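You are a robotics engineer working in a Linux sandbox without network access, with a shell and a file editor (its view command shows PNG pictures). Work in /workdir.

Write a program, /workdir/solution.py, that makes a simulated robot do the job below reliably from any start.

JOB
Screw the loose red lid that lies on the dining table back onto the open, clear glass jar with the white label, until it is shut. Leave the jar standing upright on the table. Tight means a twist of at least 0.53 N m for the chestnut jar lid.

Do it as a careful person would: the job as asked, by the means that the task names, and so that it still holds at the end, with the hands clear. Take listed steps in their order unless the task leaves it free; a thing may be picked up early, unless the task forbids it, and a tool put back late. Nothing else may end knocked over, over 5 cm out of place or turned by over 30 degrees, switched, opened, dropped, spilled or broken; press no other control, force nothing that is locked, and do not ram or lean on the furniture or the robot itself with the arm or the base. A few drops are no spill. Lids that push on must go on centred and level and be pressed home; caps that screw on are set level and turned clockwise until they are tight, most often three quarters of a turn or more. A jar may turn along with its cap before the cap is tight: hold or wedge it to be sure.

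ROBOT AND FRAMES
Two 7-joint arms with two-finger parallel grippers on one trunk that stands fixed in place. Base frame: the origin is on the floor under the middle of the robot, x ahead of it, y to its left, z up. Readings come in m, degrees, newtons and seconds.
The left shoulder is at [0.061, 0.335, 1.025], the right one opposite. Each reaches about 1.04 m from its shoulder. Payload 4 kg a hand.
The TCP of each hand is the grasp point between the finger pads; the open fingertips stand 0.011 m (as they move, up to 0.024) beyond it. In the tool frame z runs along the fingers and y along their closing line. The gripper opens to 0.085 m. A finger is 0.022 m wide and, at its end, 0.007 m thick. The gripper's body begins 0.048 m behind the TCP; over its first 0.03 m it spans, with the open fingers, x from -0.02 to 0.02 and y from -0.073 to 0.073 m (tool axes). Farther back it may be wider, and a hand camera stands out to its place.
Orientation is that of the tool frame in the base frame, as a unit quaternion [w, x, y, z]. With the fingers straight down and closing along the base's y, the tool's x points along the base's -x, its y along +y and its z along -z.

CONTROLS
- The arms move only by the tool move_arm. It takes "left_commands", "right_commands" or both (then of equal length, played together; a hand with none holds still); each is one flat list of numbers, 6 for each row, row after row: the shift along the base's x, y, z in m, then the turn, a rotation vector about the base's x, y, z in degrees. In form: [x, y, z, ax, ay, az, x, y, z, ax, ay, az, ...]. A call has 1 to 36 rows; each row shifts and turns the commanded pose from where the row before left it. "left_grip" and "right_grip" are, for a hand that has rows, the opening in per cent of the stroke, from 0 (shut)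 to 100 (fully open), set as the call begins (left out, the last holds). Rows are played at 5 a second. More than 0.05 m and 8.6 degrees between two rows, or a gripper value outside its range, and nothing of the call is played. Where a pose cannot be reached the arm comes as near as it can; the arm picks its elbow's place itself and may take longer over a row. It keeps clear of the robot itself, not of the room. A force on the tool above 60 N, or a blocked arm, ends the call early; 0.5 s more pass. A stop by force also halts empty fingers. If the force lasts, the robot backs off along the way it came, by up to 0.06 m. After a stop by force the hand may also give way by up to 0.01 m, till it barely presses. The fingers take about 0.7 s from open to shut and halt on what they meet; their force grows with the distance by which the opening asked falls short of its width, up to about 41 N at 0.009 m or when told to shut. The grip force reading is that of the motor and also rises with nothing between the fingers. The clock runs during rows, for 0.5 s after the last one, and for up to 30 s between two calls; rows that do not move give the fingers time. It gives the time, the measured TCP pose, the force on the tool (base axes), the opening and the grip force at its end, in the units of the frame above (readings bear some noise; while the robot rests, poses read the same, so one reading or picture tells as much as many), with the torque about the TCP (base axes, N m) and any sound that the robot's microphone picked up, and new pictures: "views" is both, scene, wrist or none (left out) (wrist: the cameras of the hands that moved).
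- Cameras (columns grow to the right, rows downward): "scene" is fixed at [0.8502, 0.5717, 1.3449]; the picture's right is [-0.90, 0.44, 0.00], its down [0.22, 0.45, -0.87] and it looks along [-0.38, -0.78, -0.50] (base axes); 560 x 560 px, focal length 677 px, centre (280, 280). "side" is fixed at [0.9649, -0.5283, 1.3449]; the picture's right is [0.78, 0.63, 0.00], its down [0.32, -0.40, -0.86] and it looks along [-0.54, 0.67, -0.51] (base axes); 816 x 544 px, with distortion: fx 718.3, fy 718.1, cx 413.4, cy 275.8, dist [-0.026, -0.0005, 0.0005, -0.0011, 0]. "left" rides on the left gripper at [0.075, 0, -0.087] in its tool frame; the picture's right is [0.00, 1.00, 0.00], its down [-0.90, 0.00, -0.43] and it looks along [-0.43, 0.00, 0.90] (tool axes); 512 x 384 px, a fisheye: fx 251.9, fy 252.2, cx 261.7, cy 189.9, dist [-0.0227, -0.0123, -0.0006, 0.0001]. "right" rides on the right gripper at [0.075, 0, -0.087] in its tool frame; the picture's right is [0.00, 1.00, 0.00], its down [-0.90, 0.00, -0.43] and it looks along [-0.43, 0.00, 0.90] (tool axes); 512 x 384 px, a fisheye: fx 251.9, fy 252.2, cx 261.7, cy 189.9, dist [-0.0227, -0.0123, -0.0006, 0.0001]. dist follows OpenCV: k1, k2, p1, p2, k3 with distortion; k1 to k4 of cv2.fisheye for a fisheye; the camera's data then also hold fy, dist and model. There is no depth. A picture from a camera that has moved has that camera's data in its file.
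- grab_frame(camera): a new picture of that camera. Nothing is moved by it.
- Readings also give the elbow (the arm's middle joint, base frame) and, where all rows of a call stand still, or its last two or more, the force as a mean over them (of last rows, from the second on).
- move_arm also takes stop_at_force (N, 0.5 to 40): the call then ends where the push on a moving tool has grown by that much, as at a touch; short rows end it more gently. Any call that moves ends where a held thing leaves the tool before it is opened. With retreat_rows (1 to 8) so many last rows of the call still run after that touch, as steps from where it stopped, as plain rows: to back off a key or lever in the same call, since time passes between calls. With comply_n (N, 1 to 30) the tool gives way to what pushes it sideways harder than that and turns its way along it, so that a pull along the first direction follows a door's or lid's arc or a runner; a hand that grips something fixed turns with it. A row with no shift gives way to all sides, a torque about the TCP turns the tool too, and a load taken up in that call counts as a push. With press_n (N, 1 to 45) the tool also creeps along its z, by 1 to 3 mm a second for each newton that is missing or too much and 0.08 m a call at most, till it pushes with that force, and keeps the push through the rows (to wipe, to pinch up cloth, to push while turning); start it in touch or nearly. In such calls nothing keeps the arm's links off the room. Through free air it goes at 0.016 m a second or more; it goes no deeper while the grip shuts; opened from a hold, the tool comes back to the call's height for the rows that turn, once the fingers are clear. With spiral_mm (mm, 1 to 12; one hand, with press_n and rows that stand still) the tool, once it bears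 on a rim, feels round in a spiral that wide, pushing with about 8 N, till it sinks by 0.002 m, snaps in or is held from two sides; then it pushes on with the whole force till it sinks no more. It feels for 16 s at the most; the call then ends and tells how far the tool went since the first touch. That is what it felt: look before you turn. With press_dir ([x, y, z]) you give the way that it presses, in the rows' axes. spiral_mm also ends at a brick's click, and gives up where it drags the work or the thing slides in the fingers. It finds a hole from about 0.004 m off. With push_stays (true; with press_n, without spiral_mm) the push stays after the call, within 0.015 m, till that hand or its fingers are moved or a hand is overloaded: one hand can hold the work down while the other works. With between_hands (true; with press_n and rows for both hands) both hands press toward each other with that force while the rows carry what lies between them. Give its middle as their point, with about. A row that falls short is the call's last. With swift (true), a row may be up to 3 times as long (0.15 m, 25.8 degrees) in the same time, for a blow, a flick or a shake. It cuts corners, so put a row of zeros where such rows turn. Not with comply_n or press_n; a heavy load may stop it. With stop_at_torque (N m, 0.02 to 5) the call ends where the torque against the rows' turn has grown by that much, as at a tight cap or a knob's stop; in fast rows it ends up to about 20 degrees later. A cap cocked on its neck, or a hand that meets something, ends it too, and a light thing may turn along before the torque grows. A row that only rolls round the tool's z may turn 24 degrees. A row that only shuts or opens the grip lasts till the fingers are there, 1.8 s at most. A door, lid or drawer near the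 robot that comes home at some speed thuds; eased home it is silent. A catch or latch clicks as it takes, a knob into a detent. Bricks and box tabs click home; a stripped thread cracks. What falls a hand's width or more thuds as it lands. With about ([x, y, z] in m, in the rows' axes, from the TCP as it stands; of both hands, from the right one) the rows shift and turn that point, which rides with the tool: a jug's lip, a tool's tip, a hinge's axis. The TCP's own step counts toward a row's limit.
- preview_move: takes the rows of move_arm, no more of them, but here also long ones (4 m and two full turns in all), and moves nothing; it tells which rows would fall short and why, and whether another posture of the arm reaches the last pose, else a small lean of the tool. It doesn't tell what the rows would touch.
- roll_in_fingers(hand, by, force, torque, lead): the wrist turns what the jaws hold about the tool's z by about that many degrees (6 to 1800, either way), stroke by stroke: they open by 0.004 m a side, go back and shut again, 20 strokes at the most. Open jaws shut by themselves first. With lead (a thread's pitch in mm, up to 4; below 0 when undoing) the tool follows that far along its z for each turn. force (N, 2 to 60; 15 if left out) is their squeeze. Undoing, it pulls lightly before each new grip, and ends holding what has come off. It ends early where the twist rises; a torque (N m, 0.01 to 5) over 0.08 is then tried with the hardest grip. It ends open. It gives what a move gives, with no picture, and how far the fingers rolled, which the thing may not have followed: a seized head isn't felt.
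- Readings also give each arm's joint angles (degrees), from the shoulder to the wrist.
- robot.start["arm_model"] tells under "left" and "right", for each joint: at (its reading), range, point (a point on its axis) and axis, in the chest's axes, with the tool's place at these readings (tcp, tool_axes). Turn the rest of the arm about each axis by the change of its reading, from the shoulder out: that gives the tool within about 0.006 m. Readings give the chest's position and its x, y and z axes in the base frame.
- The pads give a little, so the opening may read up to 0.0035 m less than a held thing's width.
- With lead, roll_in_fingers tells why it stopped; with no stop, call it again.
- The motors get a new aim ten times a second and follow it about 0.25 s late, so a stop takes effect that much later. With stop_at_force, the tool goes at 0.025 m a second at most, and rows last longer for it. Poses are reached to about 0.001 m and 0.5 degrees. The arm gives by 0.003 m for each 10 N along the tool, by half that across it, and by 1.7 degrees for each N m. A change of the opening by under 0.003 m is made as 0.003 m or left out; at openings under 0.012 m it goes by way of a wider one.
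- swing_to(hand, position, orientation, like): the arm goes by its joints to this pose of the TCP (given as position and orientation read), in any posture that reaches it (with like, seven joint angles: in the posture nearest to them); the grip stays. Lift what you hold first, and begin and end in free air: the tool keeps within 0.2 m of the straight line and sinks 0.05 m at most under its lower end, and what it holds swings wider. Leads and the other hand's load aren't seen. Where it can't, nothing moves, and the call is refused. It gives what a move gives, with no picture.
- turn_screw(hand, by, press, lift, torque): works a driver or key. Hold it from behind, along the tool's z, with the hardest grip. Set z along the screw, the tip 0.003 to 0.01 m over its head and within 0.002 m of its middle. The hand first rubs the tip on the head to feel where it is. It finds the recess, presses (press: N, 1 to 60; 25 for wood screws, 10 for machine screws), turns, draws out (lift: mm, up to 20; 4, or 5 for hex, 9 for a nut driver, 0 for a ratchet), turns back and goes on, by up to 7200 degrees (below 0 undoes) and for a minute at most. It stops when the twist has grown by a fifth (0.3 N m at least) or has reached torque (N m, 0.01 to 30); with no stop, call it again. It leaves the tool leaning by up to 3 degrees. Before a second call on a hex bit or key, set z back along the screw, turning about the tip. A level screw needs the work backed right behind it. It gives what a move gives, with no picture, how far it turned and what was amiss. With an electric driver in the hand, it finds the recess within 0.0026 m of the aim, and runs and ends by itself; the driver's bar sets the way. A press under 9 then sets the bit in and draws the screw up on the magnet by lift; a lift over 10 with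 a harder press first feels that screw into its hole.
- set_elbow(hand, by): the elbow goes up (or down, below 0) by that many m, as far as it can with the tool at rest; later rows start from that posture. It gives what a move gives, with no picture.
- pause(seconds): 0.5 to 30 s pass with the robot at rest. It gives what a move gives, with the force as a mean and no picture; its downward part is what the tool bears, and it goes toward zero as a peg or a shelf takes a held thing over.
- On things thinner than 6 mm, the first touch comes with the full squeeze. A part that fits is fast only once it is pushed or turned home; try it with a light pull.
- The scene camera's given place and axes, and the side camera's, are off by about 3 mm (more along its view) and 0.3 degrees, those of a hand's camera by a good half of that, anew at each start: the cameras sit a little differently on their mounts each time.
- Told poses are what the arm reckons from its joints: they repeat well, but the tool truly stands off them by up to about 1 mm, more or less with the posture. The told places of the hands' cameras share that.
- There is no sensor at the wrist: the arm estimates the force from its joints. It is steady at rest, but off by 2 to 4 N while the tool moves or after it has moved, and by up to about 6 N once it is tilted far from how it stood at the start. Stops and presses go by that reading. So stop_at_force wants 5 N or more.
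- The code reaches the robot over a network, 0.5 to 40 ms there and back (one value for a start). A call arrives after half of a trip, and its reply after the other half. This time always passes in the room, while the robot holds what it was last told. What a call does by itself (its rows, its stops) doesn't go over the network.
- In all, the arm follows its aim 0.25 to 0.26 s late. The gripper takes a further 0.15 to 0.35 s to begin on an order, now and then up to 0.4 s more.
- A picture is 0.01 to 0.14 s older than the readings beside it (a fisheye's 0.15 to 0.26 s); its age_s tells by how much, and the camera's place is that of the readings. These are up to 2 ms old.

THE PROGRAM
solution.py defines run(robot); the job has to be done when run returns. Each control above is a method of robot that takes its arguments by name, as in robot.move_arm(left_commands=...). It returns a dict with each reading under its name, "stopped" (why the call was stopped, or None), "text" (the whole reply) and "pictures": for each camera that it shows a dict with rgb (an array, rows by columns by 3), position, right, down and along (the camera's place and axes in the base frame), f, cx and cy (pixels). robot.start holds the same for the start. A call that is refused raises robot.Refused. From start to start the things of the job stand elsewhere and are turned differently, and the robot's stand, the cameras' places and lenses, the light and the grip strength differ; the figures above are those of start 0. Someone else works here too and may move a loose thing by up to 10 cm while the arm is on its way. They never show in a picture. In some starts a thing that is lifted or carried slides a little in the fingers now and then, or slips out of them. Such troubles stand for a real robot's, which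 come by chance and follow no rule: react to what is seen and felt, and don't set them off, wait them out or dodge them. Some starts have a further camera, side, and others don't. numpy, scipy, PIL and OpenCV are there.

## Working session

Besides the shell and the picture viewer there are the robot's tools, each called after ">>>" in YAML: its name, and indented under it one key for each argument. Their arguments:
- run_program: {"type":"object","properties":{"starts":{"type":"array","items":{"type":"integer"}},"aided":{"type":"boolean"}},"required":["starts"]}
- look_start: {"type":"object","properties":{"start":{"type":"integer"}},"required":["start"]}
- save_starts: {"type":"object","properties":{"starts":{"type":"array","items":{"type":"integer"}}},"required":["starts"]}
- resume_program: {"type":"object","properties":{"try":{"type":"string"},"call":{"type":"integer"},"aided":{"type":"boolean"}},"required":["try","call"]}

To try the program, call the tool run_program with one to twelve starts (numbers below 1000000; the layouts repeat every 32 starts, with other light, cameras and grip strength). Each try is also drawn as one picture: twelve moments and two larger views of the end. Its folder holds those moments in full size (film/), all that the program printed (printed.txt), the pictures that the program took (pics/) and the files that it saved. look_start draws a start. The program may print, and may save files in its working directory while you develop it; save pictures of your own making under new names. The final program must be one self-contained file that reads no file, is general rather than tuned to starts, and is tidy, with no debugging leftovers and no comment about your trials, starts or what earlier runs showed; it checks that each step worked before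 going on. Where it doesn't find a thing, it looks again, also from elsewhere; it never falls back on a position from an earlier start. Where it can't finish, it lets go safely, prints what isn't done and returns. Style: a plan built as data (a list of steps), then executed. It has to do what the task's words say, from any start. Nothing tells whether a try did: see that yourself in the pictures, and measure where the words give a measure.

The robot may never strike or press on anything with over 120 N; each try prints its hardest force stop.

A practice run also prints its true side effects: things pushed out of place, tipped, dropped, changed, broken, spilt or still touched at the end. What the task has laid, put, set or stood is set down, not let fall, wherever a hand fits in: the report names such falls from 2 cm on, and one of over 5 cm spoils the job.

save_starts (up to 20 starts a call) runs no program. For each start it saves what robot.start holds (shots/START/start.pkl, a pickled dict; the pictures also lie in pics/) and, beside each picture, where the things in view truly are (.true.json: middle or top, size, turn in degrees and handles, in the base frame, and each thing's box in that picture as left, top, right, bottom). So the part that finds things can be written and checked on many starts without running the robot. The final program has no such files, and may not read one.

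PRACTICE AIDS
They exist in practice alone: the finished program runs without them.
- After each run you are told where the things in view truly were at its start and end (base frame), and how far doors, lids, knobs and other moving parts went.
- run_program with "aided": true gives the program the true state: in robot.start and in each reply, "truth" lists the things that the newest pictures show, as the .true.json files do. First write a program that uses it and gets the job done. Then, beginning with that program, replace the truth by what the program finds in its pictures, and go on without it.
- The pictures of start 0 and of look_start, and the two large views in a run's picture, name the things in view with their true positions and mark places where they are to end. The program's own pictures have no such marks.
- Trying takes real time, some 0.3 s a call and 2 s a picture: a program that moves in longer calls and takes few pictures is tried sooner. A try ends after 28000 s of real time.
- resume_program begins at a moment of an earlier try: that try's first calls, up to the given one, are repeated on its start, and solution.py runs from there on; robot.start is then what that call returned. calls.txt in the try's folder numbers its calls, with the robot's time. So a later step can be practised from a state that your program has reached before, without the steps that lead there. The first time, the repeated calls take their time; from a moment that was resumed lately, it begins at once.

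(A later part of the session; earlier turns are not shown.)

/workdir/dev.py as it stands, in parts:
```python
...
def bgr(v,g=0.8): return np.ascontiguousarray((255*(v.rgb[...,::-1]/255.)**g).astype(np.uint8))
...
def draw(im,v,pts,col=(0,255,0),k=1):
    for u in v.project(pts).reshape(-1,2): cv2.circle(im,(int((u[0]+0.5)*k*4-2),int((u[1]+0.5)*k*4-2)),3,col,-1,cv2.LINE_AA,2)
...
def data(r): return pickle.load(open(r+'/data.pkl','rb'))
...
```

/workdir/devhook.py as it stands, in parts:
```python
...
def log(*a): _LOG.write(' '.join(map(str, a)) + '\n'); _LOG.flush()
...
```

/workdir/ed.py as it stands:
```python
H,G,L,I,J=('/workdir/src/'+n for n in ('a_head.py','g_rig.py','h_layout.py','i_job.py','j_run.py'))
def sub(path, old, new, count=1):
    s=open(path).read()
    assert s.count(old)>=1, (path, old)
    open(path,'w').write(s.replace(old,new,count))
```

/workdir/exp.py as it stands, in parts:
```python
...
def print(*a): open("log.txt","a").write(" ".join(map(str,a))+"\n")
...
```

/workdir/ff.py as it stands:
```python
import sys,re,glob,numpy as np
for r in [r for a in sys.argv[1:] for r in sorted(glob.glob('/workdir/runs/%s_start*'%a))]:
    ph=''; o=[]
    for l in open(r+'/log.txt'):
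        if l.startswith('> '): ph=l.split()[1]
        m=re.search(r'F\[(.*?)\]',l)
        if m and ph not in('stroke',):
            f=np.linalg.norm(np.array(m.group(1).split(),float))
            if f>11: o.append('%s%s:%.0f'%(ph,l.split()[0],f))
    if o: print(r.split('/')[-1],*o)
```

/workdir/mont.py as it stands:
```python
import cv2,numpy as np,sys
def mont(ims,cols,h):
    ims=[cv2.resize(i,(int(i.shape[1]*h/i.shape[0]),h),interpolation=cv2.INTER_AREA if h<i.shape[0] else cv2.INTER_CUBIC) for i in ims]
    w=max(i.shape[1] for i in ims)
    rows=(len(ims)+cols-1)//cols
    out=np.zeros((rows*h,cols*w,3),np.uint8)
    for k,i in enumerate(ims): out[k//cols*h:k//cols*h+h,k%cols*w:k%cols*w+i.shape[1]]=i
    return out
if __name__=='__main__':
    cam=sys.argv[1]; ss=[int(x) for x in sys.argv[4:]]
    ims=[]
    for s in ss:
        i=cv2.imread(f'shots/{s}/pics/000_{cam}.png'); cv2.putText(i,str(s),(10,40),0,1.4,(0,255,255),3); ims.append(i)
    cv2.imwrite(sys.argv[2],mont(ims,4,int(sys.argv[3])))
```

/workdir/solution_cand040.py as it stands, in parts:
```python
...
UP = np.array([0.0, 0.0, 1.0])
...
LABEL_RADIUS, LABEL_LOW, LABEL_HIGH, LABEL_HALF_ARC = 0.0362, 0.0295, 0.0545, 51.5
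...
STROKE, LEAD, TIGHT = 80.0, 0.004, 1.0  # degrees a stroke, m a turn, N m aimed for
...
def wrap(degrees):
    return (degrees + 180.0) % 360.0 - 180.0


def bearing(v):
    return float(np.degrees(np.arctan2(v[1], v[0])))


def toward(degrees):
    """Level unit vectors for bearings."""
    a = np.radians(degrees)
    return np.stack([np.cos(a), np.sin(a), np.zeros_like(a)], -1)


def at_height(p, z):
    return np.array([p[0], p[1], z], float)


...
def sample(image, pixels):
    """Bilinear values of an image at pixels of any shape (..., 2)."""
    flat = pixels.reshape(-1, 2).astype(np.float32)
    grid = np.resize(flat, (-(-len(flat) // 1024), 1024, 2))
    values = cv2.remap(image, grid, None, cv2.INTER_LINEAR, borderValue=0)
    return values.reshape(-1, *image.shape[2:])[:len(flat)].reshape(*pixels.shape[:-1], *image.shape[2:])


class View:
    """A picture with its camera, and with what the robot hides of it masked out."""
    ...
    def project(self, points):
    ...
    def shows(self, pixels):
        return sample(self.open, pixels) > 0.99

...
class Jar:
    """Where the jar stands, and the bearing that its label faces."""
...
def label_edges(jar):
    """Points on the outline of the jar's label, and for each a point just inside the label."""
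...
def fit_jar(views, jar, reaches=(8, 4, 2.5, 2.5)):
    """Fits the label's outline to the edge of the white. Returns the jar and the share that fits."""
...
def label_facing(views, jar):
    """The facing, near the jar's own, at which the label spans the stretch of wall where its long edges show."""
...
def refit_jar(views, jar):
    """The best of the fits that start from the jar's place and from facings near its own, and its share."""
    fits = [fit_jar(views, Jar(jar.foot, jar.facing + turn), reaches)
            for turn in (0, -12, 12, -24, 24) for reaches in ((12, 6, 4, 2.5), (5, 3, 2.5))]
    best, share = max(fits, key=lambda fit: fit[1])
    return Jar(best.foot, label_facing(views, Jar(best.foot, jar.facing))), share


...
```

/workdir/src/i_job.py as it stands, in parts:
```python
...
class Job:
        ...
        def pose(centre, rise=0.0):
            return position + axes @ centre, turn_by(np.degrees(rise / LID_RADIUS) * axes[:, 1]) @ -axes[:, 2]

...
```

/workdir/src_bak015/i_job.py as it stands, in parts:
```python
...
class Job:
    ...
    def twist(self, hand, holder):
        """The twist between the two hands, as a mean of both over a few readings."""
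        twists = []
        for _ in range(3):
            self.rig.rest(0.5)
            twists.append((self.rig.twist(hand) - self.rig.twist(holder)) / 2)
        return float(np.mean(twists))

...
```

View /workdir/view/e.png

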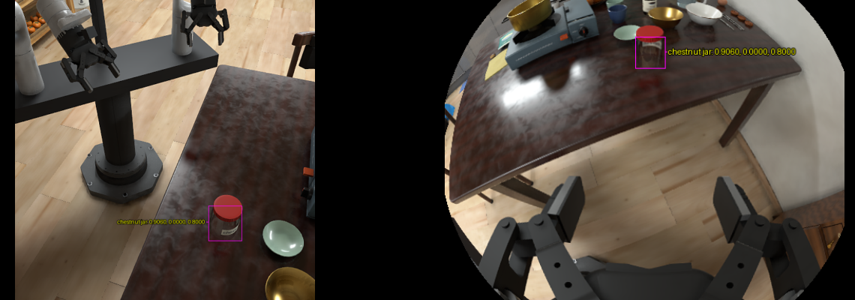

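>>> run_program:
  starts: [6401,6402,6404,6407,6410,6413,6416,6419,6420,6422,6428,6431]
  aided: true

```text
start 6401: the program ran to its end; ended at 239 s after 172 calls; force stops 0; side effects: none; picture: runs/041_start6401/film.png
truly, at the start (base frame, m): chestnut jar middle [0.831, 0.093, 0.8], turned 61.0 degrees; chestnut jar lid middle [0.707, 0.071, 0.757], turned -45.0 degrees; cartridge lock lever middle [0.851, 0.254, 0.808], slid to 0.0 (shut 0.0, open 0.024)
truly, at the end (base frame, m): chestnut jar middle [0.759, 0.044, 0.8], turned 54.0 degrees; chestnut jar lid middle [0.759, 0.044, 0.846], turned 85.0 degrees
truly, parts that move: cartridge lock lever slides from 0 (shut) to 24 (open) mm: 0 at the start, 0 to 0 on the way, 0 at the end; table stove knob turns from 0 (shut) to 140 (open) degrees: 0 at the start, 0 to 0 on the way, 0 at the end; cartridge cover turns from 0 (shut) to 110 (open) degrees: -0 at the start, -0 to -0 on the way, -0 at the end
Setback - take the jar: the jar is no longer where it stood
Done: the lid took a twist of 1.04 N m, and the jar stands in its place.

start 6402: the program ran to its end; ended at 250 s after 176 calls; force stops 0; side effects: none; picture: runs/041_start6402/film.png
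truly, at the start (base frame, m): chestnut jar middle [0.761, -0.086, 0.8], turned 151.0 degrees; chestnut jar lid middle [0.742, 0.035, 0.757], turned -45.0 degrees
truly, at the end (base frame, m): chestnut jar middle [0.755, -0.089, 0.8], turned 154.0 degrees; chestnut jar lid middle [0.755, -0.089, 0.846], turned 35.0 degrees
truly, parts that move: cartridge lock lever slides from 0 (shut) to 24 (open) mm: 0 at the start, 0 to 0 on the way, 0 at the end; table stove knob turns from 0 (shut) to 140 (open) degrees: 0 at the start, 0 to 0 on the way, 0 at the end; cartridge cover turns from 0 (shut) to 110 (open) degrees: -0 at the start, -0 to -0 on the way, -0 at the end
Done: the lid took a twist of 1.04 N m, and the jar stands in its place.

start 6404: the program ran to its end; ended at 231 s after 155 calls; force stops 0; side effects: none; picture: runs/041_start6404/film.png
truly, at the start (base frame, m): chestnut jar middle [0.932, -0.063, 0.8], turned -58.0 degrees; chestnut jar lid middle [0.672, 0.106, 0.757], turned -45.0 degrees
truly, at the end (base frame, m): chestnut jar middle [0.931, -0.063, 0.8], turned -59.0 degrees; cartridge lock lever middle [0.816, 0.289, 0.808], slid to 0.0 (shut 0.0, open 0.024)
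truly, parts that move: cartridge lock lever slides from 0 (shut) to 24 (open) mm: 0 at the start, 0 to 0 on the way, 0 at the end; table stove knob turns from 0 (shut) to 140 (open) degrees: 0 at the start, 0 to 0 on the way, 0 at the end; cartridge cover turns from 0 (shut) to 110 (open) degrees: -0 at the start, -0 to -0 on the way, -0 at the end
Done: the lid took a twist of 1.01 N m, and the jar stands in its place.

start 6407: the program ran to its end; ended at 224 s after 147 calls; force stops 0; side effects: none; picture: runs/041_start6407/film.png
truly, at the start (base frame, m): chestnut jar middle [0.684, -0.053, 0.8], turned 157.0 degrees
truly, at the end (base frame, m): chestnut jar middle [0.681, -0.06, 0.8], turned 143.0 degrees; chestnut jar lid middle [0.681, -0.06, 0.846], turned 28.0 degrees
truly, parts that move: cartridge lock lever slides from 0 (shut) to 24 (open) mm: 0 at the start, 0 to 0 on the way, 0 at the end; table stove knob turns from 0 (shut) to 140 (open) degrees: 0 at the start, 0 to 0 on the way, 0 at the end; cartridge cover turns from 0 (shut) to 110 (open) degrees: -0 at the start, -0 to -0 on the way, -0 at the end
Done: the lid took a twist of 1.03 N m, and the jar stands in its place.

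start 6410: the program ran to its end; ended at 234 s after 160 calls; force stops 0; side effects: none; picture: runs/041_start6410/film.png
truly, at the start (base frame, m): chestnut jar middle [0.904, -0.048, 0.8], turned 146.0 degrees; chestnut jar lid middle [0.672, 0.106, 0.757], turned -45.0 degrees
truly, at the end (base frame, m): chestnut jar middle [0.907, -0.05, 0.8], turned 132.0 degrees; cartridge lock lever middle [0.816, 0.289, 0.808], slid to 0.0 (shut 0.0, open 0.024); chestnut jar lid middle [0.907, -0.05, 0.846], turned -21.0 degrees
truly, parts that move: cartridge lock lever slides from 0 (shut) to 24 (open) mm: 0 at the start, 0 to 0 on the way, 0 at the end; table stove knob turns from 0 (shut) to 140 (open) degrees: 0 at the start, 0 to 0 on the way, 0 at the end; cartridge cover turns from 0 (shut) to 110 (open) degrees: -0 at the start, -0 to -0 on the way, -0 at the end
Done: the lid took a twist of 1.21 N m, and the jar stands in its place.

start 6413: the program ran to its end; ended at 223 s after 148 calls; force stops 0; side effects: none; picture: runs/041_start6413/film.png
truly, at the start (base frame, m): chestnut jar middle [0.884, -0.258, 0.8], turned 62.0 degrees; chestnut jar lid middle [0.707, 0.0, 0.757], turned -45.0 degrees
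truly, at the end (base frame, m): chestnut jar middle [0.887, -0.257, 0.8], turned 65.0 degrees; chestnut jar lid middle [0.887, -0.257, 0.846], turned 26.0 degrees
truly, parts that move: cartridge lock lever slides from 0 (shut) to 24 (open) mm: 0 at the start, 0 to 0 on the way, 0 at the end; table stove knob turns from 0 (shut) to 140 (open) degrees: 0 at the start, 0 to 0 on the way, 0 at the end; cartridge cover turns from 0 (shut) to 110 (open) degrees: -0 at the start, -0 to -0 on the way, -0 at the end
Done: the lid took a twist of 1.06 N m, and the jar stands in its place.

start 6416: the program ran to its end; ended at 244 s after 176 calls; force stops 0; side effects: none; picture: runs/041_start6416/film.png
truly, at the start (base frame, m): chestnut jar middle [0.827, 0.036, 0.8], turned -115.0 degrees
truly, at the end (base frame, m): chestnut jar middle [0.829, 0.037, 0.8], turned -119.0 degrees; chestnut jar lid middle [0.829, 0.037, 0.846], turned 39.0 degrees
truly, parts that move: cartridge lock lever slides from 0 (shut) to 24 (open) mm: 0 at the start, 0 to 0 on the way, 0 at the end; table stove knob turns from 0 (shut) to 140 (open) degrees: 0 at the start, 0 to 0 on the way, 0 at the end; cartridge cover turns from 0 (shut) to 110 (open) degrees: -0 at the start, -0 to -0 on the way, -0 at the end
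Done: the lid took a twist of 1.02 N m, and the jar stands in its place.

start 6419: the program ran to its end; ended at 292 s after 211 calls; force stops 0; side effects: none; picture: runs/041_start6419/film.png
truly, at the start (base frame, m): chestnut jar middle [0.933, -0.094, 0.8], turned 143.0 degrees
truly, at the end (base frame, m): chestnut jar middle [0.914, -0.148, 0.8], turned 124.0 degrees; chestnut jar lid middle [0.914, -0.148, 0.846], turned -10.0 degrees
truly, parts that move: cartridge lock lever slides from 0 (shut) to 24 (open) mm: 0 at the start, 0 to 0 on the way, 0 at the end; table stove knob turns from 0 (shut) to 140 (open) degrees: 0 at the start, 0 to 0 on the way, 0 at the end; cartridge cover turns from 0 (shut) to 110 (open) degrees: -0 at the start, -0 to -0 on the way, -0 at the end
Setback - take the jar: the jar is no longer where it stood
Done: the lid took a twist of 1.09 N m, and the jar stands in its place.

start 6420: the program ran to its end; ended at 199 s after 126 calls; force stops 0; side effects: none; picture: runs/041_start6420/film.png
truly, at the start (base frame, m): chestnut jar middle [0.897, -0.07, 0.8], turned 148.0 degrees; chestnut jar lid middle [0.636, 0.212, 0.757], turned -45.0 degrees; cartridge lock lever middle [0.781, 0.395, 0.808], slid to 0.0 (shut 0.0, open 0.024)
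truly, at the end (base frame, m): chestnut jar middle [0.896, -0.071, 0.8], turned 149.0 degrees; chestnut jar lid middle [0.896, -0.071, 0.846], turned 100.0 degrees; cartridge lock lever middle [0.781, 0.395, 0.808], slid to 0.0 (shut 0.0, open 0.024)
truly, parts that move: cartridge lock lever slides from 0 (shut) to 24 (open) mm: 0 at the start, 0 to 0 on the way, 0 at the end; table stove knob turns from 0 (shut) to 140 (open) degrees: 0 at the start, 0 to 0 on the way, 0 at the end; cartridge cover turns from 0 (shut) to 110 (open) degrees: -0 at the start, -0 to -0 on the way, -0 at the end
Done: the lid took a twist of 1.02 N m, and the jar stands in its place.

start 6422: the program ran to its end; ended at 234 s after 160 calls; force stops 0; side effects: none; picture: runs/041_start6422/film.png
truly, at the start (base frame, m): chestnut jar middle [0.828, 0.038, 0.8], turned -1.0 degrees
truly, at the end (base frame, m): chestnut jar middle [0.829, 0.039, 0.8], turned -2.0 degrees; chestnut jar lid middle [0.829, 0.039, 0.846], turned 49.0 degrees
truly, parts that move: cartridge lock lever slides from 0 (shut) to 24 (open) mm: 0 at the start, 0 to 0 on the way, 0 at the end; table stove knob turns from 0 (shut) to 140 (open) degrees: 0 at the start, 0 to 0 on the way, 0 at the end; cartridge cover turns from 0 (shut) to 110 (open) degrees: -0 at the start, -0 to -0 on the way, -0 at the end
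Done: the lid took a twist of 1.07 N m, and the jar stands in its place.

start 6428: the program ran to its end; ended at 217 s after 144 calls; force stops 0; side effects: none; picture: runs/041_start6428/film.png
truly, at the start (base frame, m): chestnut jar middle [0.889, -0.112, 0.8], turned -83.0 degrees; chestnut jar lid middle [0.742, 0.106, 0.757], turned -45.0 degrees
truly, at the end (base frame, m): chestnut jar middle [0.887, -0.111, 0.8], turned -81.0 degrees; chestnut jar lid middle [0.887, -0.111, 0.846], turned 28.0 degrees
truly, parts that move: cartridge lock lever slides from 0 (shut) to 24 (open) mm: 0 at the start, 0 to 0 on the way, 0 at the end; table stove knob turns from 0 (shut) to 140 (open) degrees: 0 at the start, 0 to 0 on the way, 0 at the end; cartridge cover turns from 0 (shut) to 110 (open) degrees: -0 at the start, -0 to -0 on the way, -0 at the end
Done: the lid took a twist of 1.16 N m, and the jar stands in its place.

start 6431: the program ran to its end; ended at 277 s after 190 calls; force stops 0; side effects: none; picture: runs/041_start6431/film.png
truly, at the start (base frame, m): chestnut jar middle [0.943, -0.087, 0.8], turned 64.0 degrees
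truly, at the end (base frame, m): chestnut jar middle [0.946, -0.035, 0.8], turned 65.0 degrees
truly, parts that move: cartridge lock lever slides from 0 (shut) to 24 (open) mm: 0 at the start, 0 to 0 on the way, 0 at the end; table stove knob turns from 0 (shut) to 140 (open) degrees: 0 at the start, 0 to 0 on the way, 0 at the end; cartridge cover turns from 0 (shut) to 110 (open) degrees: -0 at the start, -0 to -0 on the way, -0 at the end
Setback - take the jar: the jar is no longer where it stood
Done: the lid took a twist of 1.04 N m, and the jar stands in its place.
```

```bash
cd /workdir && python3 sm.py 041 | sed -e 's/sits.*h0/ h0/'; python3 ff.py 041; cat > t31.py <<'E'
import sys,re
for r in sys.argv[1:]:
    y=None; o=[]
    for l in open('/workdir/runs/%s/log.txt'%r):
        t=re.search(r'  jar \[(.*?)\] y(-?\d+)',l)
        if t: y=int(t.group(2))
        if l.startswith(('= check_jar','= recog')) and y is not None:
            f=int(re.search(r'\] (-?\d+) lid',l).group(1)); o.append('%s%d(%+d)'%('R' if 'recog' in l else '',(y+360)%360-180,(f-y+360)%360-180))
        if l.startswith(('> move_jar','> screw','> return')): o.append(l.split()[1].upper())
    print(r,' '.join(o))
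E
python3 t31.py 041_start6407 041_start6410 041_start6419
```

```text
6401 tab0.7495 !!check_jar mv  h0.0966 t273.5 mv home d2mm -6°
6402 tab0.7493 mv  h0.0969 t293.5 mv home d6mm 3°
6404 tab0.7495 mv  h0.0966 t280.9 mv home d1mm -2°
6407 tab0.7502 mv  h0.0962 t269.5 mv home d6mm -9°
6410 tab0.7497 mv  h0.0965 t287.0 mv home d2mm -12°
6413 tab0.7498 mv  h0.0970 t273.8 mv home d2mm 2°
6416 tab0.7501 mv  h0.0966 t283.6 mv mv home d2mm -4°
6419 tab0.7495 !!check_jar mv  h0.0968 t305.2 mv home d3mm -20°
6420 tab0.7503 mv  h0.0959 t264.8 mv home d2mm 2°
6422 tab0.7497 mv  h0.0962 t282.0 mv home d1mm -2°
6428 tab0.7502 mv  h0.0963 t274.4 mv home d2mm 1°
6431 tab0.7498 !!check_jar mv  h0.0972 t268.2 mv home d1mm -1°
041_start6407 R-23(+8) -29(+0) -29(+0) -29(+0) -29(+1) MOVE_JAR -16(+1) SCREW -16(+1) RETURN_JAR -16(+0) MOVE_JAR -37(+0)
041_start6410 R-34(+1) -34(+3) -34(+2) -34(+2) -34(+2) -34(+2) MOVE_JAR -22(+2) SCREW -37(+16) RETURN_JAR -37(+16) MOVE_JAR -48(+11)
041_start6419 R-37(-6) -37(+2) R-36(-3) -36(+3) -36(+3) -36(+3) -36(+2) MOVE_JAR -16(+2) SCREW -35(+12) -35(+15) RETURN_JAR -35(+12) MOVE_JAR -56(+10)
```

```bash
cd /workdir && cat > t32.py <<'E'
exec(open('dev.py').read())
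ims=[]
for r in ('041_start6410','041_start6419'):
    D=[d for d in data('runs/'+r) if d['tag'] in('check_jar',) and d['truth']['chestnut jar lid']['centre'][2]>0.84]
    for d in D[:1]+D[-1:]:
        v=View(d['cam'],d['pic'],d['balls']); t=d['truth']['chestnut jar']; foot=at_height(t['centre'],0.75); f=wrap(t['yaw']+180)
        j,s=refit_jar([v],Jar(foot,f+15)); j0,s0=refit_jar([v],Jar(foot,f))
        fits=[fit_jar([v],Jar(foot,f+15+turn),(5,3,2.5)) for turn in (0,-12,12,-24,24)]
        print(r,d['n'],d['cam'],f,'%.0f %.2f | %.0f %.2f'%(j.facing,s,j0.facing,s0),['%.0f:%.2f'%(a.facing,b) for a,b in fits])
        im=bgr(v,0.7); draw(im,v,label_edges(Jar(j.foot,f))[0][50:]); u=v.project(foot+0.05*UP).astype(int)
        ims.append(cv2.resize(im[max(u[1]-75,0):u[1]+75,u[0]-75:u[0]+75],(320,320)))
cv2.imwrite('view/f.png',np.hstack(ims))
E
python3 t32.py; awk '/^> stroke/{n++} n==4' runs/041_start6419/log.txt | grep -m22 pause | sed -E 's/.* l p\[[^]]*\] hd([-0-9.]+).* T\[([^]]*)\] w.* r p.* T\[([^]]*)\] w.*jar \[[^]]*\] y([-0-9]+) t0 \|.* y([-0-9]+) t.*/\1 | \2 | \3 | jar \4 lid \5/' | cut -c1-100
```

```text
041_start6410 144 right -37.0 -30 0.86 | -31 0.86 ['-21:0.68', '-37:0.86', '-3:0.64', '-36:0.86', '-3:0.64']
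041_start6410 156 right -48.0 -36 0.87 | -38 0.87 ['-23:0.84', '-39:0.87', '-23:0.84', '-48:0.86', '-7:0.66']
041_start6419 184 right -35.0 -22 0.90 | -33 0.90 ['-20:0.69', '-36:0.90', '1:0.69', '-36:0.90', '7:0.56']
041_start6419 208 side -56.0 -55 1.00 | -56 1.00 ['-54:1.00', '-54:1.00', '-35:0.77', '-56:1.00', '-23:0.00']
73.0 |  0.03 -0.02  0.06 | -0.12  0.14 -0.24 | jar 164 lid 61
53.1 |  0.1   0.11 -0.55 | 0.01 0.34 0.14 | jar 164 lid 41
52.0 |  0.03 -0.04  0.1  |  0.2   0.02 -0.29 | jar 163 lid 40
50.9 | 0.06 0.09 0.75 |  0.12  0.13 -0.62 | jar 162 lid 39
48.9 | 0.15 0.02 0.86 |  0.16  0.13 -0.71 | jar 162 lid 37
47.1 |  0.   -0.01  0.87 |  0.16  0.08 -0.78 | jar 161 lid 35
45.0 |  0.22 -0.12  0.8  |  0.19  0.09 -0.79 | jar 161 lid 34
42.8 | 0.05 0.22 0.74 | -0.07  0.36 -0.47 | jar 159 lid 32
40.7 | 0.04 0.24 0.75 |  0.1   0.11 -0.67 | jar 157 lid 30
38.1 | -0.06  0.3   0.5  |  0.02  0.15 -0.52 | jar 154 lid 27
  #145 t209.2 pause {'seconds': 1.0}  l p[0.6938 0.0846 0.858 ] hd36.1 pt90.4 rl0.0 F[-1.5 -1.3  1.9
  #147 t212.5 pause {'seconds': 1.0}  l p[0.6938 0.0846 0.8581] hd34.0 pt90.1 rl-0.0 F[ 0.1 -2.5  1.
  #149 t215.1 pause {'seconds': 1.0}  l p[0.6937 0.0851 0.8584] hd32.4 pt90.1 rl-0.0 F[-0.4 -2.2  2.
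  #151 t218.4 pause {'seconds': 1.0}  l p[0.6939 0.0854 0.8582] hd30.1 pt90.1 rl-0.0 F[-0.1 -1.8  3.
28.5 |  0.3  -0.06  0.54 |  0.11  0.19 -0.58 | jar 145 lid 18
26.9 | 0.25 0.06 0.75 |  0.07  0.16 -0.74 | jar 144 lid 17
24.8 | 0.49 0.03 0.84 |  0.05  0.18 -0.77 | jar 144 lid 17
23.0 | 0.22 0.13 0.73 |  0.07  0.18 -0.73 | jar 144 lid 17
20.7 | -0.18  0.5   0.44 |  0.02  0.21 -0.54 | jar 144 lid 17
18.4 | 0.09 0.17 0.5  | -0.05  0.19 -0.47 | jar 144 lid 17
16.8 | 0.   0.33 0.86 | -0.1   0.28 -0.92 | jar 143 lid 16
15.2 | 0.11 0.15 0.92 | -0.09  0.3  -1.17 | jar 143 lid 15
```

View /workdir/view/f.png

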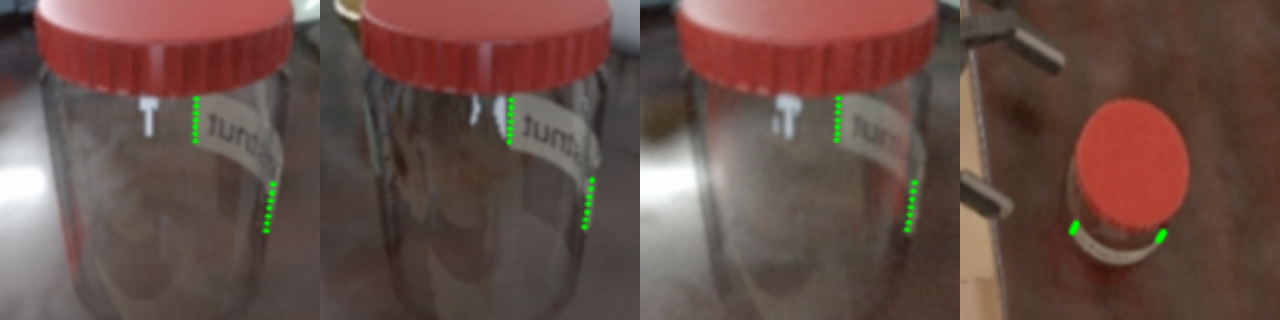

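```bash
cd /workdir && cat > t33.py <<'E'
exec(open('dev.py').read())
import sys
from multiprocessing import Pool
def lf2(views, jar, prior=0.15, ends=0.0):
    turns, span = np.arange(-100.0, 101.0), int(LABEL_HALF_ARC)
    outward = toward(jar.facing + turns)
    wall, evidence, steps = jar.foot + LABEL_RADIUS * outward, 0.0, 0.0
    for view in views:
        squarely = 0.3 + np.abs(outward @ toward(bearing(jar.foot - view.position)))
        for edge, inward in ((LABEL_LOW, 0.0015), (LABEL_HIGH, -0.0015)):
            inside, outside = (view.project(wall + (edge + h) * UP) for h in (inward, -inward))
            contrast = np.clip(sample(view.pale, inside) - sample(view.pale, outside), 0.0, 0.2) / 0.2
            ok = view.shows(inside) & view.shows(outside) & (sample(view.red, inside) < 0.15) & (sample(view.red, outside) < 0.15)
            evidence = evidence + (contrast - ends) * squarely * ok
    totals, turns = np.convolve(evidence, np.ones(2 * span + 1), "valid"), turns[span:-span]
    return wrap(jar.facing + turns[np.argmax(totals - prior * np.abs(turns))])
def one(r):
    out=[]
    try: D=data(r)
    except Exception: return out
    for d in D:
        if d['tag']!='check_jar' or 'chestnut jar lid' not in d['truth'] or d['truth']['chestnut jar lid']['centre'][2]<0.84: continue
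        v=View(d['cam'],d['pic'],d['balls']); t=d['truth']['chestnut jar']; foot=at_height(t['centre'],0.75); f=wrap(t['yaw']+180)
        near=np.linalg.norm(v.position-foot)<0.24
        for off in (0,20):
            jar=Jar(foot+[0.002,-0.002,0],f+off)
            fits=[fit_jar([v],Jar(jar.foot,jar.facing+turn),reaches) for turn in (0,-12,12,-24,24) for reaches in ((12,6,4,2.5),(5,3,2.5))]
            best,share=max(fits,key=lambda fit:fit[1]); j=Jar(best.foot,jar.facing)
            e=[best.facing,label_facing([v],j),lf2([v],j,0.15,0.5),lf2([v],j,0.05,0.5),lf2([v],j,0.05,0.35),lf2([v],j,0.02,0.35)]
            out.append((r[5:],d['n'],'near' if near else d['cam'] if d['cam'] in('scene','side') else 'far',off,share,wrap(np.array(e)-f)))
    return out
with Pool(2) as P: R=sum(P.map(one,[r for a in ('035','036','037','038','039','041') for r in sorted(glob.glob('runs/%s_start*'%a))]),[])
pickle.dump(R,open('/tmp/fac.pkl','wb'))
for k in('near','far','scene','side'):
  for off in (0,20):
    E=np.abs([q[5] for q in R if q[2]==k and q[3]==off and q[4]>0.6]); n=len([q for q in R if q[2]==k and q[3]==off])
    if len(E): print(k,off,len(E),n,'mean',E.mean(0).round(1),'>10',(E>10).sum(0),'max',E.max(0).round(0))
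E
time OMP_NUM_THREADS=1 python3 t33.py
```

```text
near 0 179 193 mean [2.7 2.1 1.2 1.5 1.4 1.5] >10 [15 10  3  4  5  5] max [25. 38. 39. 39. 26. 39.]
near 20 178 193 mean [2.5 2.5 1.3 1.3 1.3 1.3] >10 [11 14  3  3  4  4] max [35. 29. 19. 16. 19. 19.]
far 0 8 27 mean [3.1 3.5 6.9 7.  6.8 6.8] >10 [1 1 1 1 1 1] max [17. 18. 49. 49. 45. 45.]
far 20 9 27 mean [2.9 4.9 8.9 8.6 8.8 8.8] >10 [1 1 1 1 1 1] max [17. 19. 69. 69. 69. 69.]
scene 0 18 27 mean [5.2 2.3 4.3 5.7 2.3 2.3] >10 [3 1 1 2 0 0] max [25. 11. 49. 49. 10. 10.]
scene 20 18 27 mean [ 6.   5.4 10.9 11.   6.4  6.4] >10 [3 4 4 4 2 2] max [35. 23. 69. 69. 58. 58.]
side 0 17 27 mean [0.9 1.2 2.4 2.5 1.7 2.6] >10 [0 0 1 1 0 1] max [ 4.  3. 21. 21.  3. 17.]
side 20 17 27 mean [0.5 1.4 2.2 2.5 1.6 2.5] >10 [0 0 1 1 0 1] max [ 2.  2. 17. 21.  3. 17.]
real	0m12.518s
user	0m20.152s
sys	0m2.002s
```

```bash
cd /workdir && python3 - <<'E'
s=open('t33.py').read()
s=s.replace("def lf2(views, jar, prior=0.15, ends=0.0):","def lf2(views, jar, prior=0.15, ends=0.0, hid=0.0):")
s=s.replace("evidence = evidence + (contrast - ends) * squarely * ok","evidence = evidence + np.where(ok, contrast - ends, -hid) * squarely")
s=s.replace("lf2([v],j,0.15,0.5),lf2([v],j,0.05,0.5),lf2([v],j,0.05,0.35),lf2([v],j,0.02,0.35)]","lf2([v],j,0.15,0.5,0.15),lf2([v],j,0.08,0.35,0.0),lf2([v],j,0.08,0.35,0.1),lf2([v],j,0.08,0.25,0.0),lf2([v],j,0.08,0.25,0.1)]")
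s+="""
for q in R:
    if q[2]=='near' and q[4]>0.6 and abs(q[5][4])>8: print(q[0],q[1],q[3],'%.2f'%q[4],q[5].round())
"""
open('t33.py','w').write(s)
E
OMP_NUM_THREADS=1 python3 t33.py
```

```text
near 0 179 193 mean [2.7 2.1 1.1 1.3 1.2 1.1 1.2] >10 [15 10  2  3  4  2  2] max [25. 38. 16. 26. 19. 19. 19.]
near 20 178 193 mean [2.5 2.5 1.3 1.3 1.3 1.4 1.4] >10 [11 14  3  2  4  3  3] max [35. 29. 19. 19. 19. 19. 19.]
far 0 8 27 mean [3.1 3.5 3.  6.6 5.  7.  4.1] >10 [1 1 1 1 1 1 1] max [17. 18. 18. 45. 30. 45. 20.]
far 20 9 27 mean [2.9 4.9 3.3 8.9 4.8 9.3 4.2] >10 [1 1 1 1 1 1 1] max [17. 19. 19. 69. 29. 69. 20.]
scene 0 18 27 mean [5.2 2.3 2.1 2.2 2.2 2.6 2.6] >10 [3 1 0 0 0 0 0] max [25. 11. 10. 10. 10. 10. 10.]
scene 20 18 27 mean [6.  5.4 5.3 7.3 5.4 4.7 4.7] >10 [3 4 3 3 3 2 3] max [35. 23. 23. 58. 22. 22. 22.]
side 0 17 27 mean [0.9 1.2 1.2 1.6 1.5 1.6 1.6] >10 [0 0 0 0 0 0 0] max [4. 3. 3. 3. 3. 3. 3.]
side 20 17 27 mean [0.5 1.4 1.4 1.6 1.6 2.2 2.1] >10 [0 0 0 0 0 1 1] max [ 2.  2.  2.  3.  3. 11. 11.]
035_start3207 135 0 0.80 [-15. -16. -16. -10. -12.  -3. -10.]
035_start3207 135 20 0.80 [-15. -16. -16. -10. -12.  -3. -10.]
037_start3228 151 0 0.66 [ 3.  1. 13. 13. 19. 19. 19.]
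037_start3228 151 20 0.67 [ 2.  3. 19. 19. 19. 19. 19.]
039_start7 266 0 0.75 [ -0.  -1. -10. -10. -15.  -7. -10.]
039_start7 266 20 0.74 [  0.  -1. -10. -10. -15.  -8. -10.]
041_start6428 128 0 0.68 [1. 1. 9. 9. 9. 9. 9.]
041_start6428 128 20 0.69 [1. 1. 9. 9. 9. 9. 9.]
041_start6428 131 0 0.71 [ 1.  2. 10. 11. 11. 11. 12.]
041_start6428 131 20 0.71 [ 1.  3. 12. 12. 13. 13. 13.]
```

```bash
cd /workdir && python3 - <<'E'
s=open('t33.py').read()
s=s.replace("ok = view.shows(inside) & view.shows(outside) & (sample(view.red, inside) < 0.15) & (sample(view.red, outside) < 0.15)","ok = (sample(view.red, inside) < red) & (sample(view.red, outside) < red)")
s=s.replace("hid=0.0):","hid=0.0, red=0.15):").replace("-hid) * squarely","-hid) * squarely * (view.shows(inside) & view.shows(outside))")
s=s.replace("lf2([v],j,0.15,0.5,0.15),lf2([v],j,0.08,0.35,0.0),lf2([v],j,0.08,0.35,0.1),lf2([v],j,0.08,0.25,0.0),lf2([v],j,0.08,0.25,0.1)]","lf2([v],j,0.15,0.5,0.15),lf2([v],j,0.15,0.5,0.15,0.22),lf2([v],j,0.15,0.5,0.15,0.28),lf2([v],j,0.15,0.5,0.25,0.22)]")
s=s.replace(" or d['truth']['chestnut jar lid']['centre'][2]<0.84: continue"," or (d['truth']['chestnut jar lid']['centre'][2]<0.84)!=(sys.argv[1]=='off'): continue").split("for q in R:\n    if q[2]")[0]
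s=s.replace("for k in('near','far','scene','side'):","for k in('near','scene'):")
open('t33.py','w').write(s)
E
OMP_NUM_THREADS=1 python3 t33.py on; OMP_NUM_THREADS=1 python3 t33.py off
```

```text
near 0 179 193 mean [2.7 2.1 1.1 1.  1.  1.1] >10 [15 10  2  1  0  3] max [25. 38. 16. 13. 10. 15.]
near 20 178 193 mean [2.5 2.5 1.3 1.2 1.1 1.3] >10 [11 14  3  1  1  3] max [35. 29. 19. 14. 12. 15.]
scene 0 18 27 mean [5.2 2.3 2.1 2.2 2.1 2.1] >10 [3 1 0 0 0 0] max [25. 11. 10. 10. 10. 10.]
scene 20 18 27 mean [6.  5.4 5.3 5.4 5.3 5.4] >10 [3 4 3 3 3 3] max [35. 23. 23. 23. 23. 23.]
near 0 209 217 mean [1.7 1.1 1.2 1.1 1.1 1.1] >10 [6 0 2 0 0 0] max [23.  9. 17.  7.  9.  7.]
near 20 210 217 mean [1.8 1.5 1.7 1.6 1.5 1.6] >10 [6 4 5 4 4 3] max [23. 12. 17. 14. 14. 14.]
scene 0 43 47 mean [2.1 1.4 1.4 1.4 1.4 1.4] >10 [1 0 0 0 0 0] max [22.  8.  8.  8.  8.  8.]
scene 20 43 47 mean [3.9 3.8 4.  4.  4.  4. ] >10 [3 3 3 3 3 3] max [60. 59. 67. 67. 67. 67.]
```

```bash
cd /workdir && grep -n "def label_facing" -A60 src/e_jar.py
```

```text
45:def label_facing(views, jar):
46-    """The facing, near the jar's own, at which the label spans the stretch of wall where its long edges show."""
47-    turns, span = np.arange(-90.0, 91.0), int(LABEL_HALF_ARC)
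48-    outward = toward(jar.facing + turns)
49-    wall, evidence = jar.foot + LABEL_RADIUS * outward, 0.0
50-    for view in views:
51-        squarely = 0.3 + np.abs(outward @ toward(bearing(jar.foot - view.position)))
52-        for edge, inward in ((LABEL_LOW, 0.0015), (LABEL_HIGH, -0.0015)):
53-            inside, outside = (view.project(wall + (edge + h) * UP) for h in (inward, -inward))
54-            contrast = np.clip(sample(view.pale, inside) - sample(view.pale, outside), 0.0, 0.2) / 0.2
55-            evidence = evidence + (contrast - 0.5) * squarely * (view.shows(inside) & view.shows(outside))
56-    totals, turns = np.convolve(evidence, np.ones(2 * span + 1), "valid"), turns[span:-span]
57-    return wrap(jar.facing + turns[np.argmax(totals - 0.15 * np.abs(turns))])
58-
59-
60-def refit_jar(views, jar):
61-    """The best of the fits that start from the jar's place and from facings near its own, and its share."""
62-    fits = [fit_jar(views, Jar(jar.foot, jar.facing + turn), reaches)
63-            for turn in (0, -12, 12, -24, 24) for reaches in ((12, 6, 4, 2.5), (5, 3, 2.5))]
64-    best, share = max(fits, key=lambda fit: fit[1])
65-    return Jar(best.foot, label_facing(views, Jar(best.foot, jar.facing))), share
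66-
67-
68-def label_scores(view, grid, table, step):
69-    """For each facing and each place of a grid, how much a view looks like the label of a jar there."""
70-    heights = (LABEL_LOW - 0.005, LABEL_LOW + 0.004, LABEL_HIGH - 0.004, LABEL_HIGH + 0.005)
71-    pixels = [view.project(grid + (table + h) * UP) for h in heights]
72-    under, low, high, over = (sample(view.pale, p) for p in pixels)
73-    band = np.clip(np.minimum(low - under, high - over), -0.1, 0.4) * (view.shows(pixels[0]) & view.shows(pixels[3]))
74-    sight = unit((grid - view.position)[..., :2]).astype(np.float32)
75-    half = int(LABEL_RADIUS / step) + 2
76-    offsets = np.stack(np.mgrid[-half:half + 1, -half:half + 1], -1) * step
77-    wall = np.clip(1 - np.abs(np.linalg.norm(offsets, axis=-1) - LABEL_RADIUS) / step, 0, None)
78-    angles = np.degrees(np.arctan2(offsets[..., 1], offsets[..., 0]))
79-    sectors = []
80-    for facing in FACINGS:
81-        kernel = wall * np.clip(1 - np.abs(wrap(angles - facing)) / 15, 0, None)
82-        squarely = np.abs(sight @ toward(facing)[:2].astype(np.float32))
83-        sectors.append(cv2.filter2D(band, -1, kernel / kernel.sum()) * (0.25 + 0.75 * squarely))
84-    off = np.abs(wrap(FACINGS[:, None] - FACINGS))
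85-    sectors = np.array(sectors)
86-    return (np.tensordot((off < 50) / 7, sectors, 1)
87-            - np.tensordot((off > 65) * (off < 110) / 7, np.maximum(sectors, 0), 1)).astype(np.float32)
88-
89-
90-def find_jar(views, table, low=AREA_LOW, high=AREA_HIGH, step=0.003):
91-    """The open jar within a rectangle on the table, or None."""
92-    x, y = np.mgrid[low[0]:high[0]:step, low[1]:high[1]:step]
93-    grid = np.stack([x, y, 0 * x], -1)
94-    total = 0.0
95-    for view in views:
96-        slack = np.ones((2 * int((0.004 if view.fisheye else 0.007) / step) + 1,) * 2)
97-        total = total + np.array([cv2.dilate(s, slack) + 0.2 * s for s in label_scores(view, grid, table, step)])
98-    best = total.max(0)
99-    peaks = np.argwhere(best == cv2.dilate(best, np.ones((int(0.03 / step),) * 2)))
100-    found = []
101-    for i, j in sorted(peaks, key=lambda k: -best[k[0], k[1]])[:5]:
102-        guess = Jar(at_height(grid[i, j], table), FACINGS[total[:, i, j].argmax()])
103-        fits = [fit_jar([view], guess) for view in views]
104-        support = sum(max(share - 0.6, 0.0) for jar, share in fits
105-                      if apart(jar.foot, guess.foot) < 0.015 and abs(wrap(jar.facing - guess.facing)) < 25)
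```

```bash
cd /workdir && grep -n "twist" src/*.py; grep -n "def stroke" -A70 src/i_job.py
```

```text
src/g_rig.py:31:    def twist(self, hand, holder):
src/g_rig.py:32:        """The clockwise twist that one hand puts on what the other holds, as a mean of both at rest."""
src/i_job.py:13:        self.twist = 0.0      # the twist that it took at the end of the last stroke
src/i_job.py:422:        idle, before = rig.twist(hand, holder), self.turned
src/i_job.py:425:            self.twist = rig.twist(hand, holder) - idle
src/i_job.py:428:            if self.twist > TIGHT or angle > STROKE + (6 if self.twist > 0.3 else -3):
src/i_job.py:434:        return self.twist > 0.85 * TIGHT
src/j_run.py:86:                print(f"Done: the lid took a twist of {job.twist:.2f} N m, and the jar stands in its place.")
418:    def stroke(self, hand, holder, heading):
419-        """Turns the lid clockwise by one stroke or until it is tight, and tells whether it is."""
420-        rig = self.rig
421-        self.grip_lid(hand, heading + STROKE / 2)
422-        idle, before = rig.twist(hand, holder), self.turned
423-        rig.play(hand, [np.r_[-5 * LEAD / 360 * UP, -5 * UP]] * int(STROKE / 5), press_n=5, stop_at_torque=0.6)
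424-        for _ in range(int(STROKE / 2)):
425-            self.twist = rig.twist(hand, holder) - idle
426-            angle = wrap(heading + STROKE / 2 - bearing(rig.pose(hand)[1][:, 0]))
427-            self.turned = before + angle
428-            if self.twist > TIGHT or angle > STROKE + (6 if self.twist > 0.3 else -3):
429-                break
430-            rig.shift(hand, np.zeros(3), -2 * UP)
431-        self.open_hand(hand)
432-        if not self.holds(holder):
433-            raise Setback("the jar has left the holding hand")
434-        return self.twist > 0.85 * TIGHT
435-
436-    def screw(self, hand, holder, heading):
437-        """Turns the lid, stroke by stroke, until both hands feel it tight, and sees that it has come down."""
438-        if any(self.stroke(hand, holder, heading) for _ in range(9)):
439-            self.rig.move(hand, *top_grasp(self.lid, heading, above=0.025), speed=0.3)
440-            self.check_lid(hand)
441-            self.tight = self.turned > 200 or self.lid_height(hand) < (LID_SEATED + LID_TIGHT) / 2
442-        if not self.tight:
443-            self.askew = True
444-            raise Setback("the lid does not run down its thread")
445-
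446-    def take_lid_off(self, hand, heading):
447-        """Undoes a lid that sits badly and lifts it off."""
448-        rig = self.rig
449-        self.travel(hand, *top_grasp(self.lid, heading, above=0.03))
450-        self.check_lid(hand)
451-        for _ in range(int(np.ceil(min(self.turned, 360) / STROKE))):
452-            self.grip_lid(hand, heading - STROKE / 2)
453-            rig.shift(hand, np.zeros(3), STROKE * UP, speed=0.08)
454-            self.open_hand(hand)
455-            self.turned = max(min(self.turned, 360) - STROKE, 0.0)
456-        offset, axes = top_grasp(np.zeros(3), heading)
457-        roll = turn_by(np.degrees(np.arcsin(self.lid_normal @ axes[:, 1])) * axes[:, 0])
458-        if rig.pose(hand)[0][2] > self.lid[2] + HOVER:
459-            rig.move(hand, self.lid + roll @ (offset + HOVER * UP), roll @ axes)
460-        rig.move(hand, self.lid + roll @ offset, roll @ axes, speed=0.06)
461-        self.close_on(hand, "lid")
462-        rig.move(hand, self.lid + offset + HOVER * UP, roll @ axes, speed=0.03, stop_at_force=15)
463-        self.lid_on = self.askew = False
```

```bash
cd /workdir && cat > /tmp/e1.py <<'EOF'
import sys; sys.path.insert(0,'/workdir')
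from ed import *
E='/workdir/src/e_jar.py'
sub(E, """            evidence = evidence + (contrast - 0.5) * squarely * (view.shows(inside) & view.shows(outside))
""", """            under_lid = np.maximum(sample(view.red, inside), sample(view.red, outside)) > 0.28
            weight = squarely * (view.shows(inside) & view.shows(outside))
            evidence = evidence + np.where(under_lid, -0.15, contrast - 0.5) * weight
""")
sub(I, """        idle, before = rig.twist(hand, holder), self.turned
""", """        idle, before, self.twist = rig.twist(hand, holder), self.turned, 0.0
""")
sub(I, """            self.twist = rig.twist(hand, holder) - idle
            angle = wrap(heading + STROKE / 2 - bearing(rig.pose(hand)[1][:, 0]))
            self.turned = before + angle
            if self.twist > TIGHT or angle > STROKE + (6 if self.twist > 0.3 else -3):
""", """            twist = rig.twist(hand, holder) - idle
            angle = wrap(heading + STROKE / 2 - bearing(rig.pose(hand)[1][:, 0]))
            self.twist, self.turned = max(self.twist, twist), before + angle
            if twist > TIGHT or angle > STROKE + (6 if twist > 0.3 else -3):
""")
sub(I, "# the twist that it took at the end of the last stroke", "# the most twist that it took in the last stroke")
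EOF
python3 /tmp/e1.py && python3 build.py dev && sed -n 1,30p src/i_job.py && grep -n "TIGHT" src/*.py | head; cat build.py
```

```text
1457 lines
# ---------------------------------------------------------------- the steps

class Job:
    """What is known of the jar and the lid, and the steps that act on them."""

    def __init__(self, robot):
        self.rig = Rig(robot)
        self.first_views = [View(name, picture, self.rig.balls()) for name, picture in robot.start["pictures"].items()]
        self.table = self.planner = self.jar = self.home = self.lid = None
        self.table_felt = self.upturned = self.lid_on = self.askew = self.tight = False
        self.lid_normal = UP
        self.turned = 0.0     # how far the lid has been turned on the jar
        self.twist = 0.0      # the most twist that it took in the last stroke
        self.taken_at = {}    # for a hand that grips something, the pose in which it took it
        self.table_seen = {}  # for a hand, the table's height as its camera has it
        self.axis = None      # the jar's foot as the turning hand's camera has it

    # ---- looking

    def watch(self, hand, aim, farthest=0.56):
        """Takes a hand to where its camera overlooks a place on the table."""
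        model = self.rig.models[hand]
        heading, distance = bearing(aim - model.shoulder), apart(aim, model.shoulder)
        out = np.clip(distance - 0.28, 0.42, farthest)
        position = at_height(model.shoulder + out * toward(heading), aim[2] + 0.26)
        pitch = np.clip(np.degrees(np.arctan2(0.36, distance - out)) - 20, 25, 75)
        while pitch < 75 and model.solve(position, tool_axes(heading, pitch - 3)) is None:
            pitch += 5
        self.rig.swing(hand, position, tool_axes(heading, pitch))
        self.rig.idle.add(hand)
src/a_head.py:26:LID_ON_RIM, LID_SEATED, LID_TIGHT = 0.107, 0.099, 0.096  # heights of the lid's centre
src/a_head.py:36:STROKE, LEAD, TIGHT = 80.0, 0.004, 1.0  # degrees a stroke, m a turn, N m aimed for
src/i_job.py:38:        self.lid, self.lid_on = lid, lid[2] > table + LID_TIGHT - 0.02
src/i_job.py:263:        if abs(self.lid_height(hand) - LID_TIGHT) > 0.01:
src/i_job.py:412:        height = max(LID_SEATED - LEAD * self.turned / 360, LID_TIGHT)
src/i_job.py:428:            if twist > TIGHT or angle > STROKE + (6 if twist > 0.3 else -3):
src/i_job.py:434:        return self.twist > 0.85 * TIGHT
src/i_job.py:441:            self.tight = self.turned > 200 or self.lid_height(hand) < (LID_SEATED + LID_TIGHT) / 2
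import glob,sys
parts=sorted(glob.glob('/workdir/src/[a-y]_*.py'))
if 'exp' in sys.argv: parts=[p for p in parts if not p.endswith('j_run.py')]+['/workdir/src/z_exp.py']
s='\n\n\n'.join(open(p).read().strip('\n') for p in parts)+'\n'
if 'dev' in sys.argv or 'exp' in sys.argv: s+=open('/workdir/devhook.py').read()
for a in sys.argv:
    if a.startswith('fault='): s+='FAULT = %r\n'%a[6:]+open('/workdir/faults.py').read()
compile(s,'solution.py','exec')
open('/workdir/solution.py','w').write(s); print(len(s.splitlines()),'lines')
```

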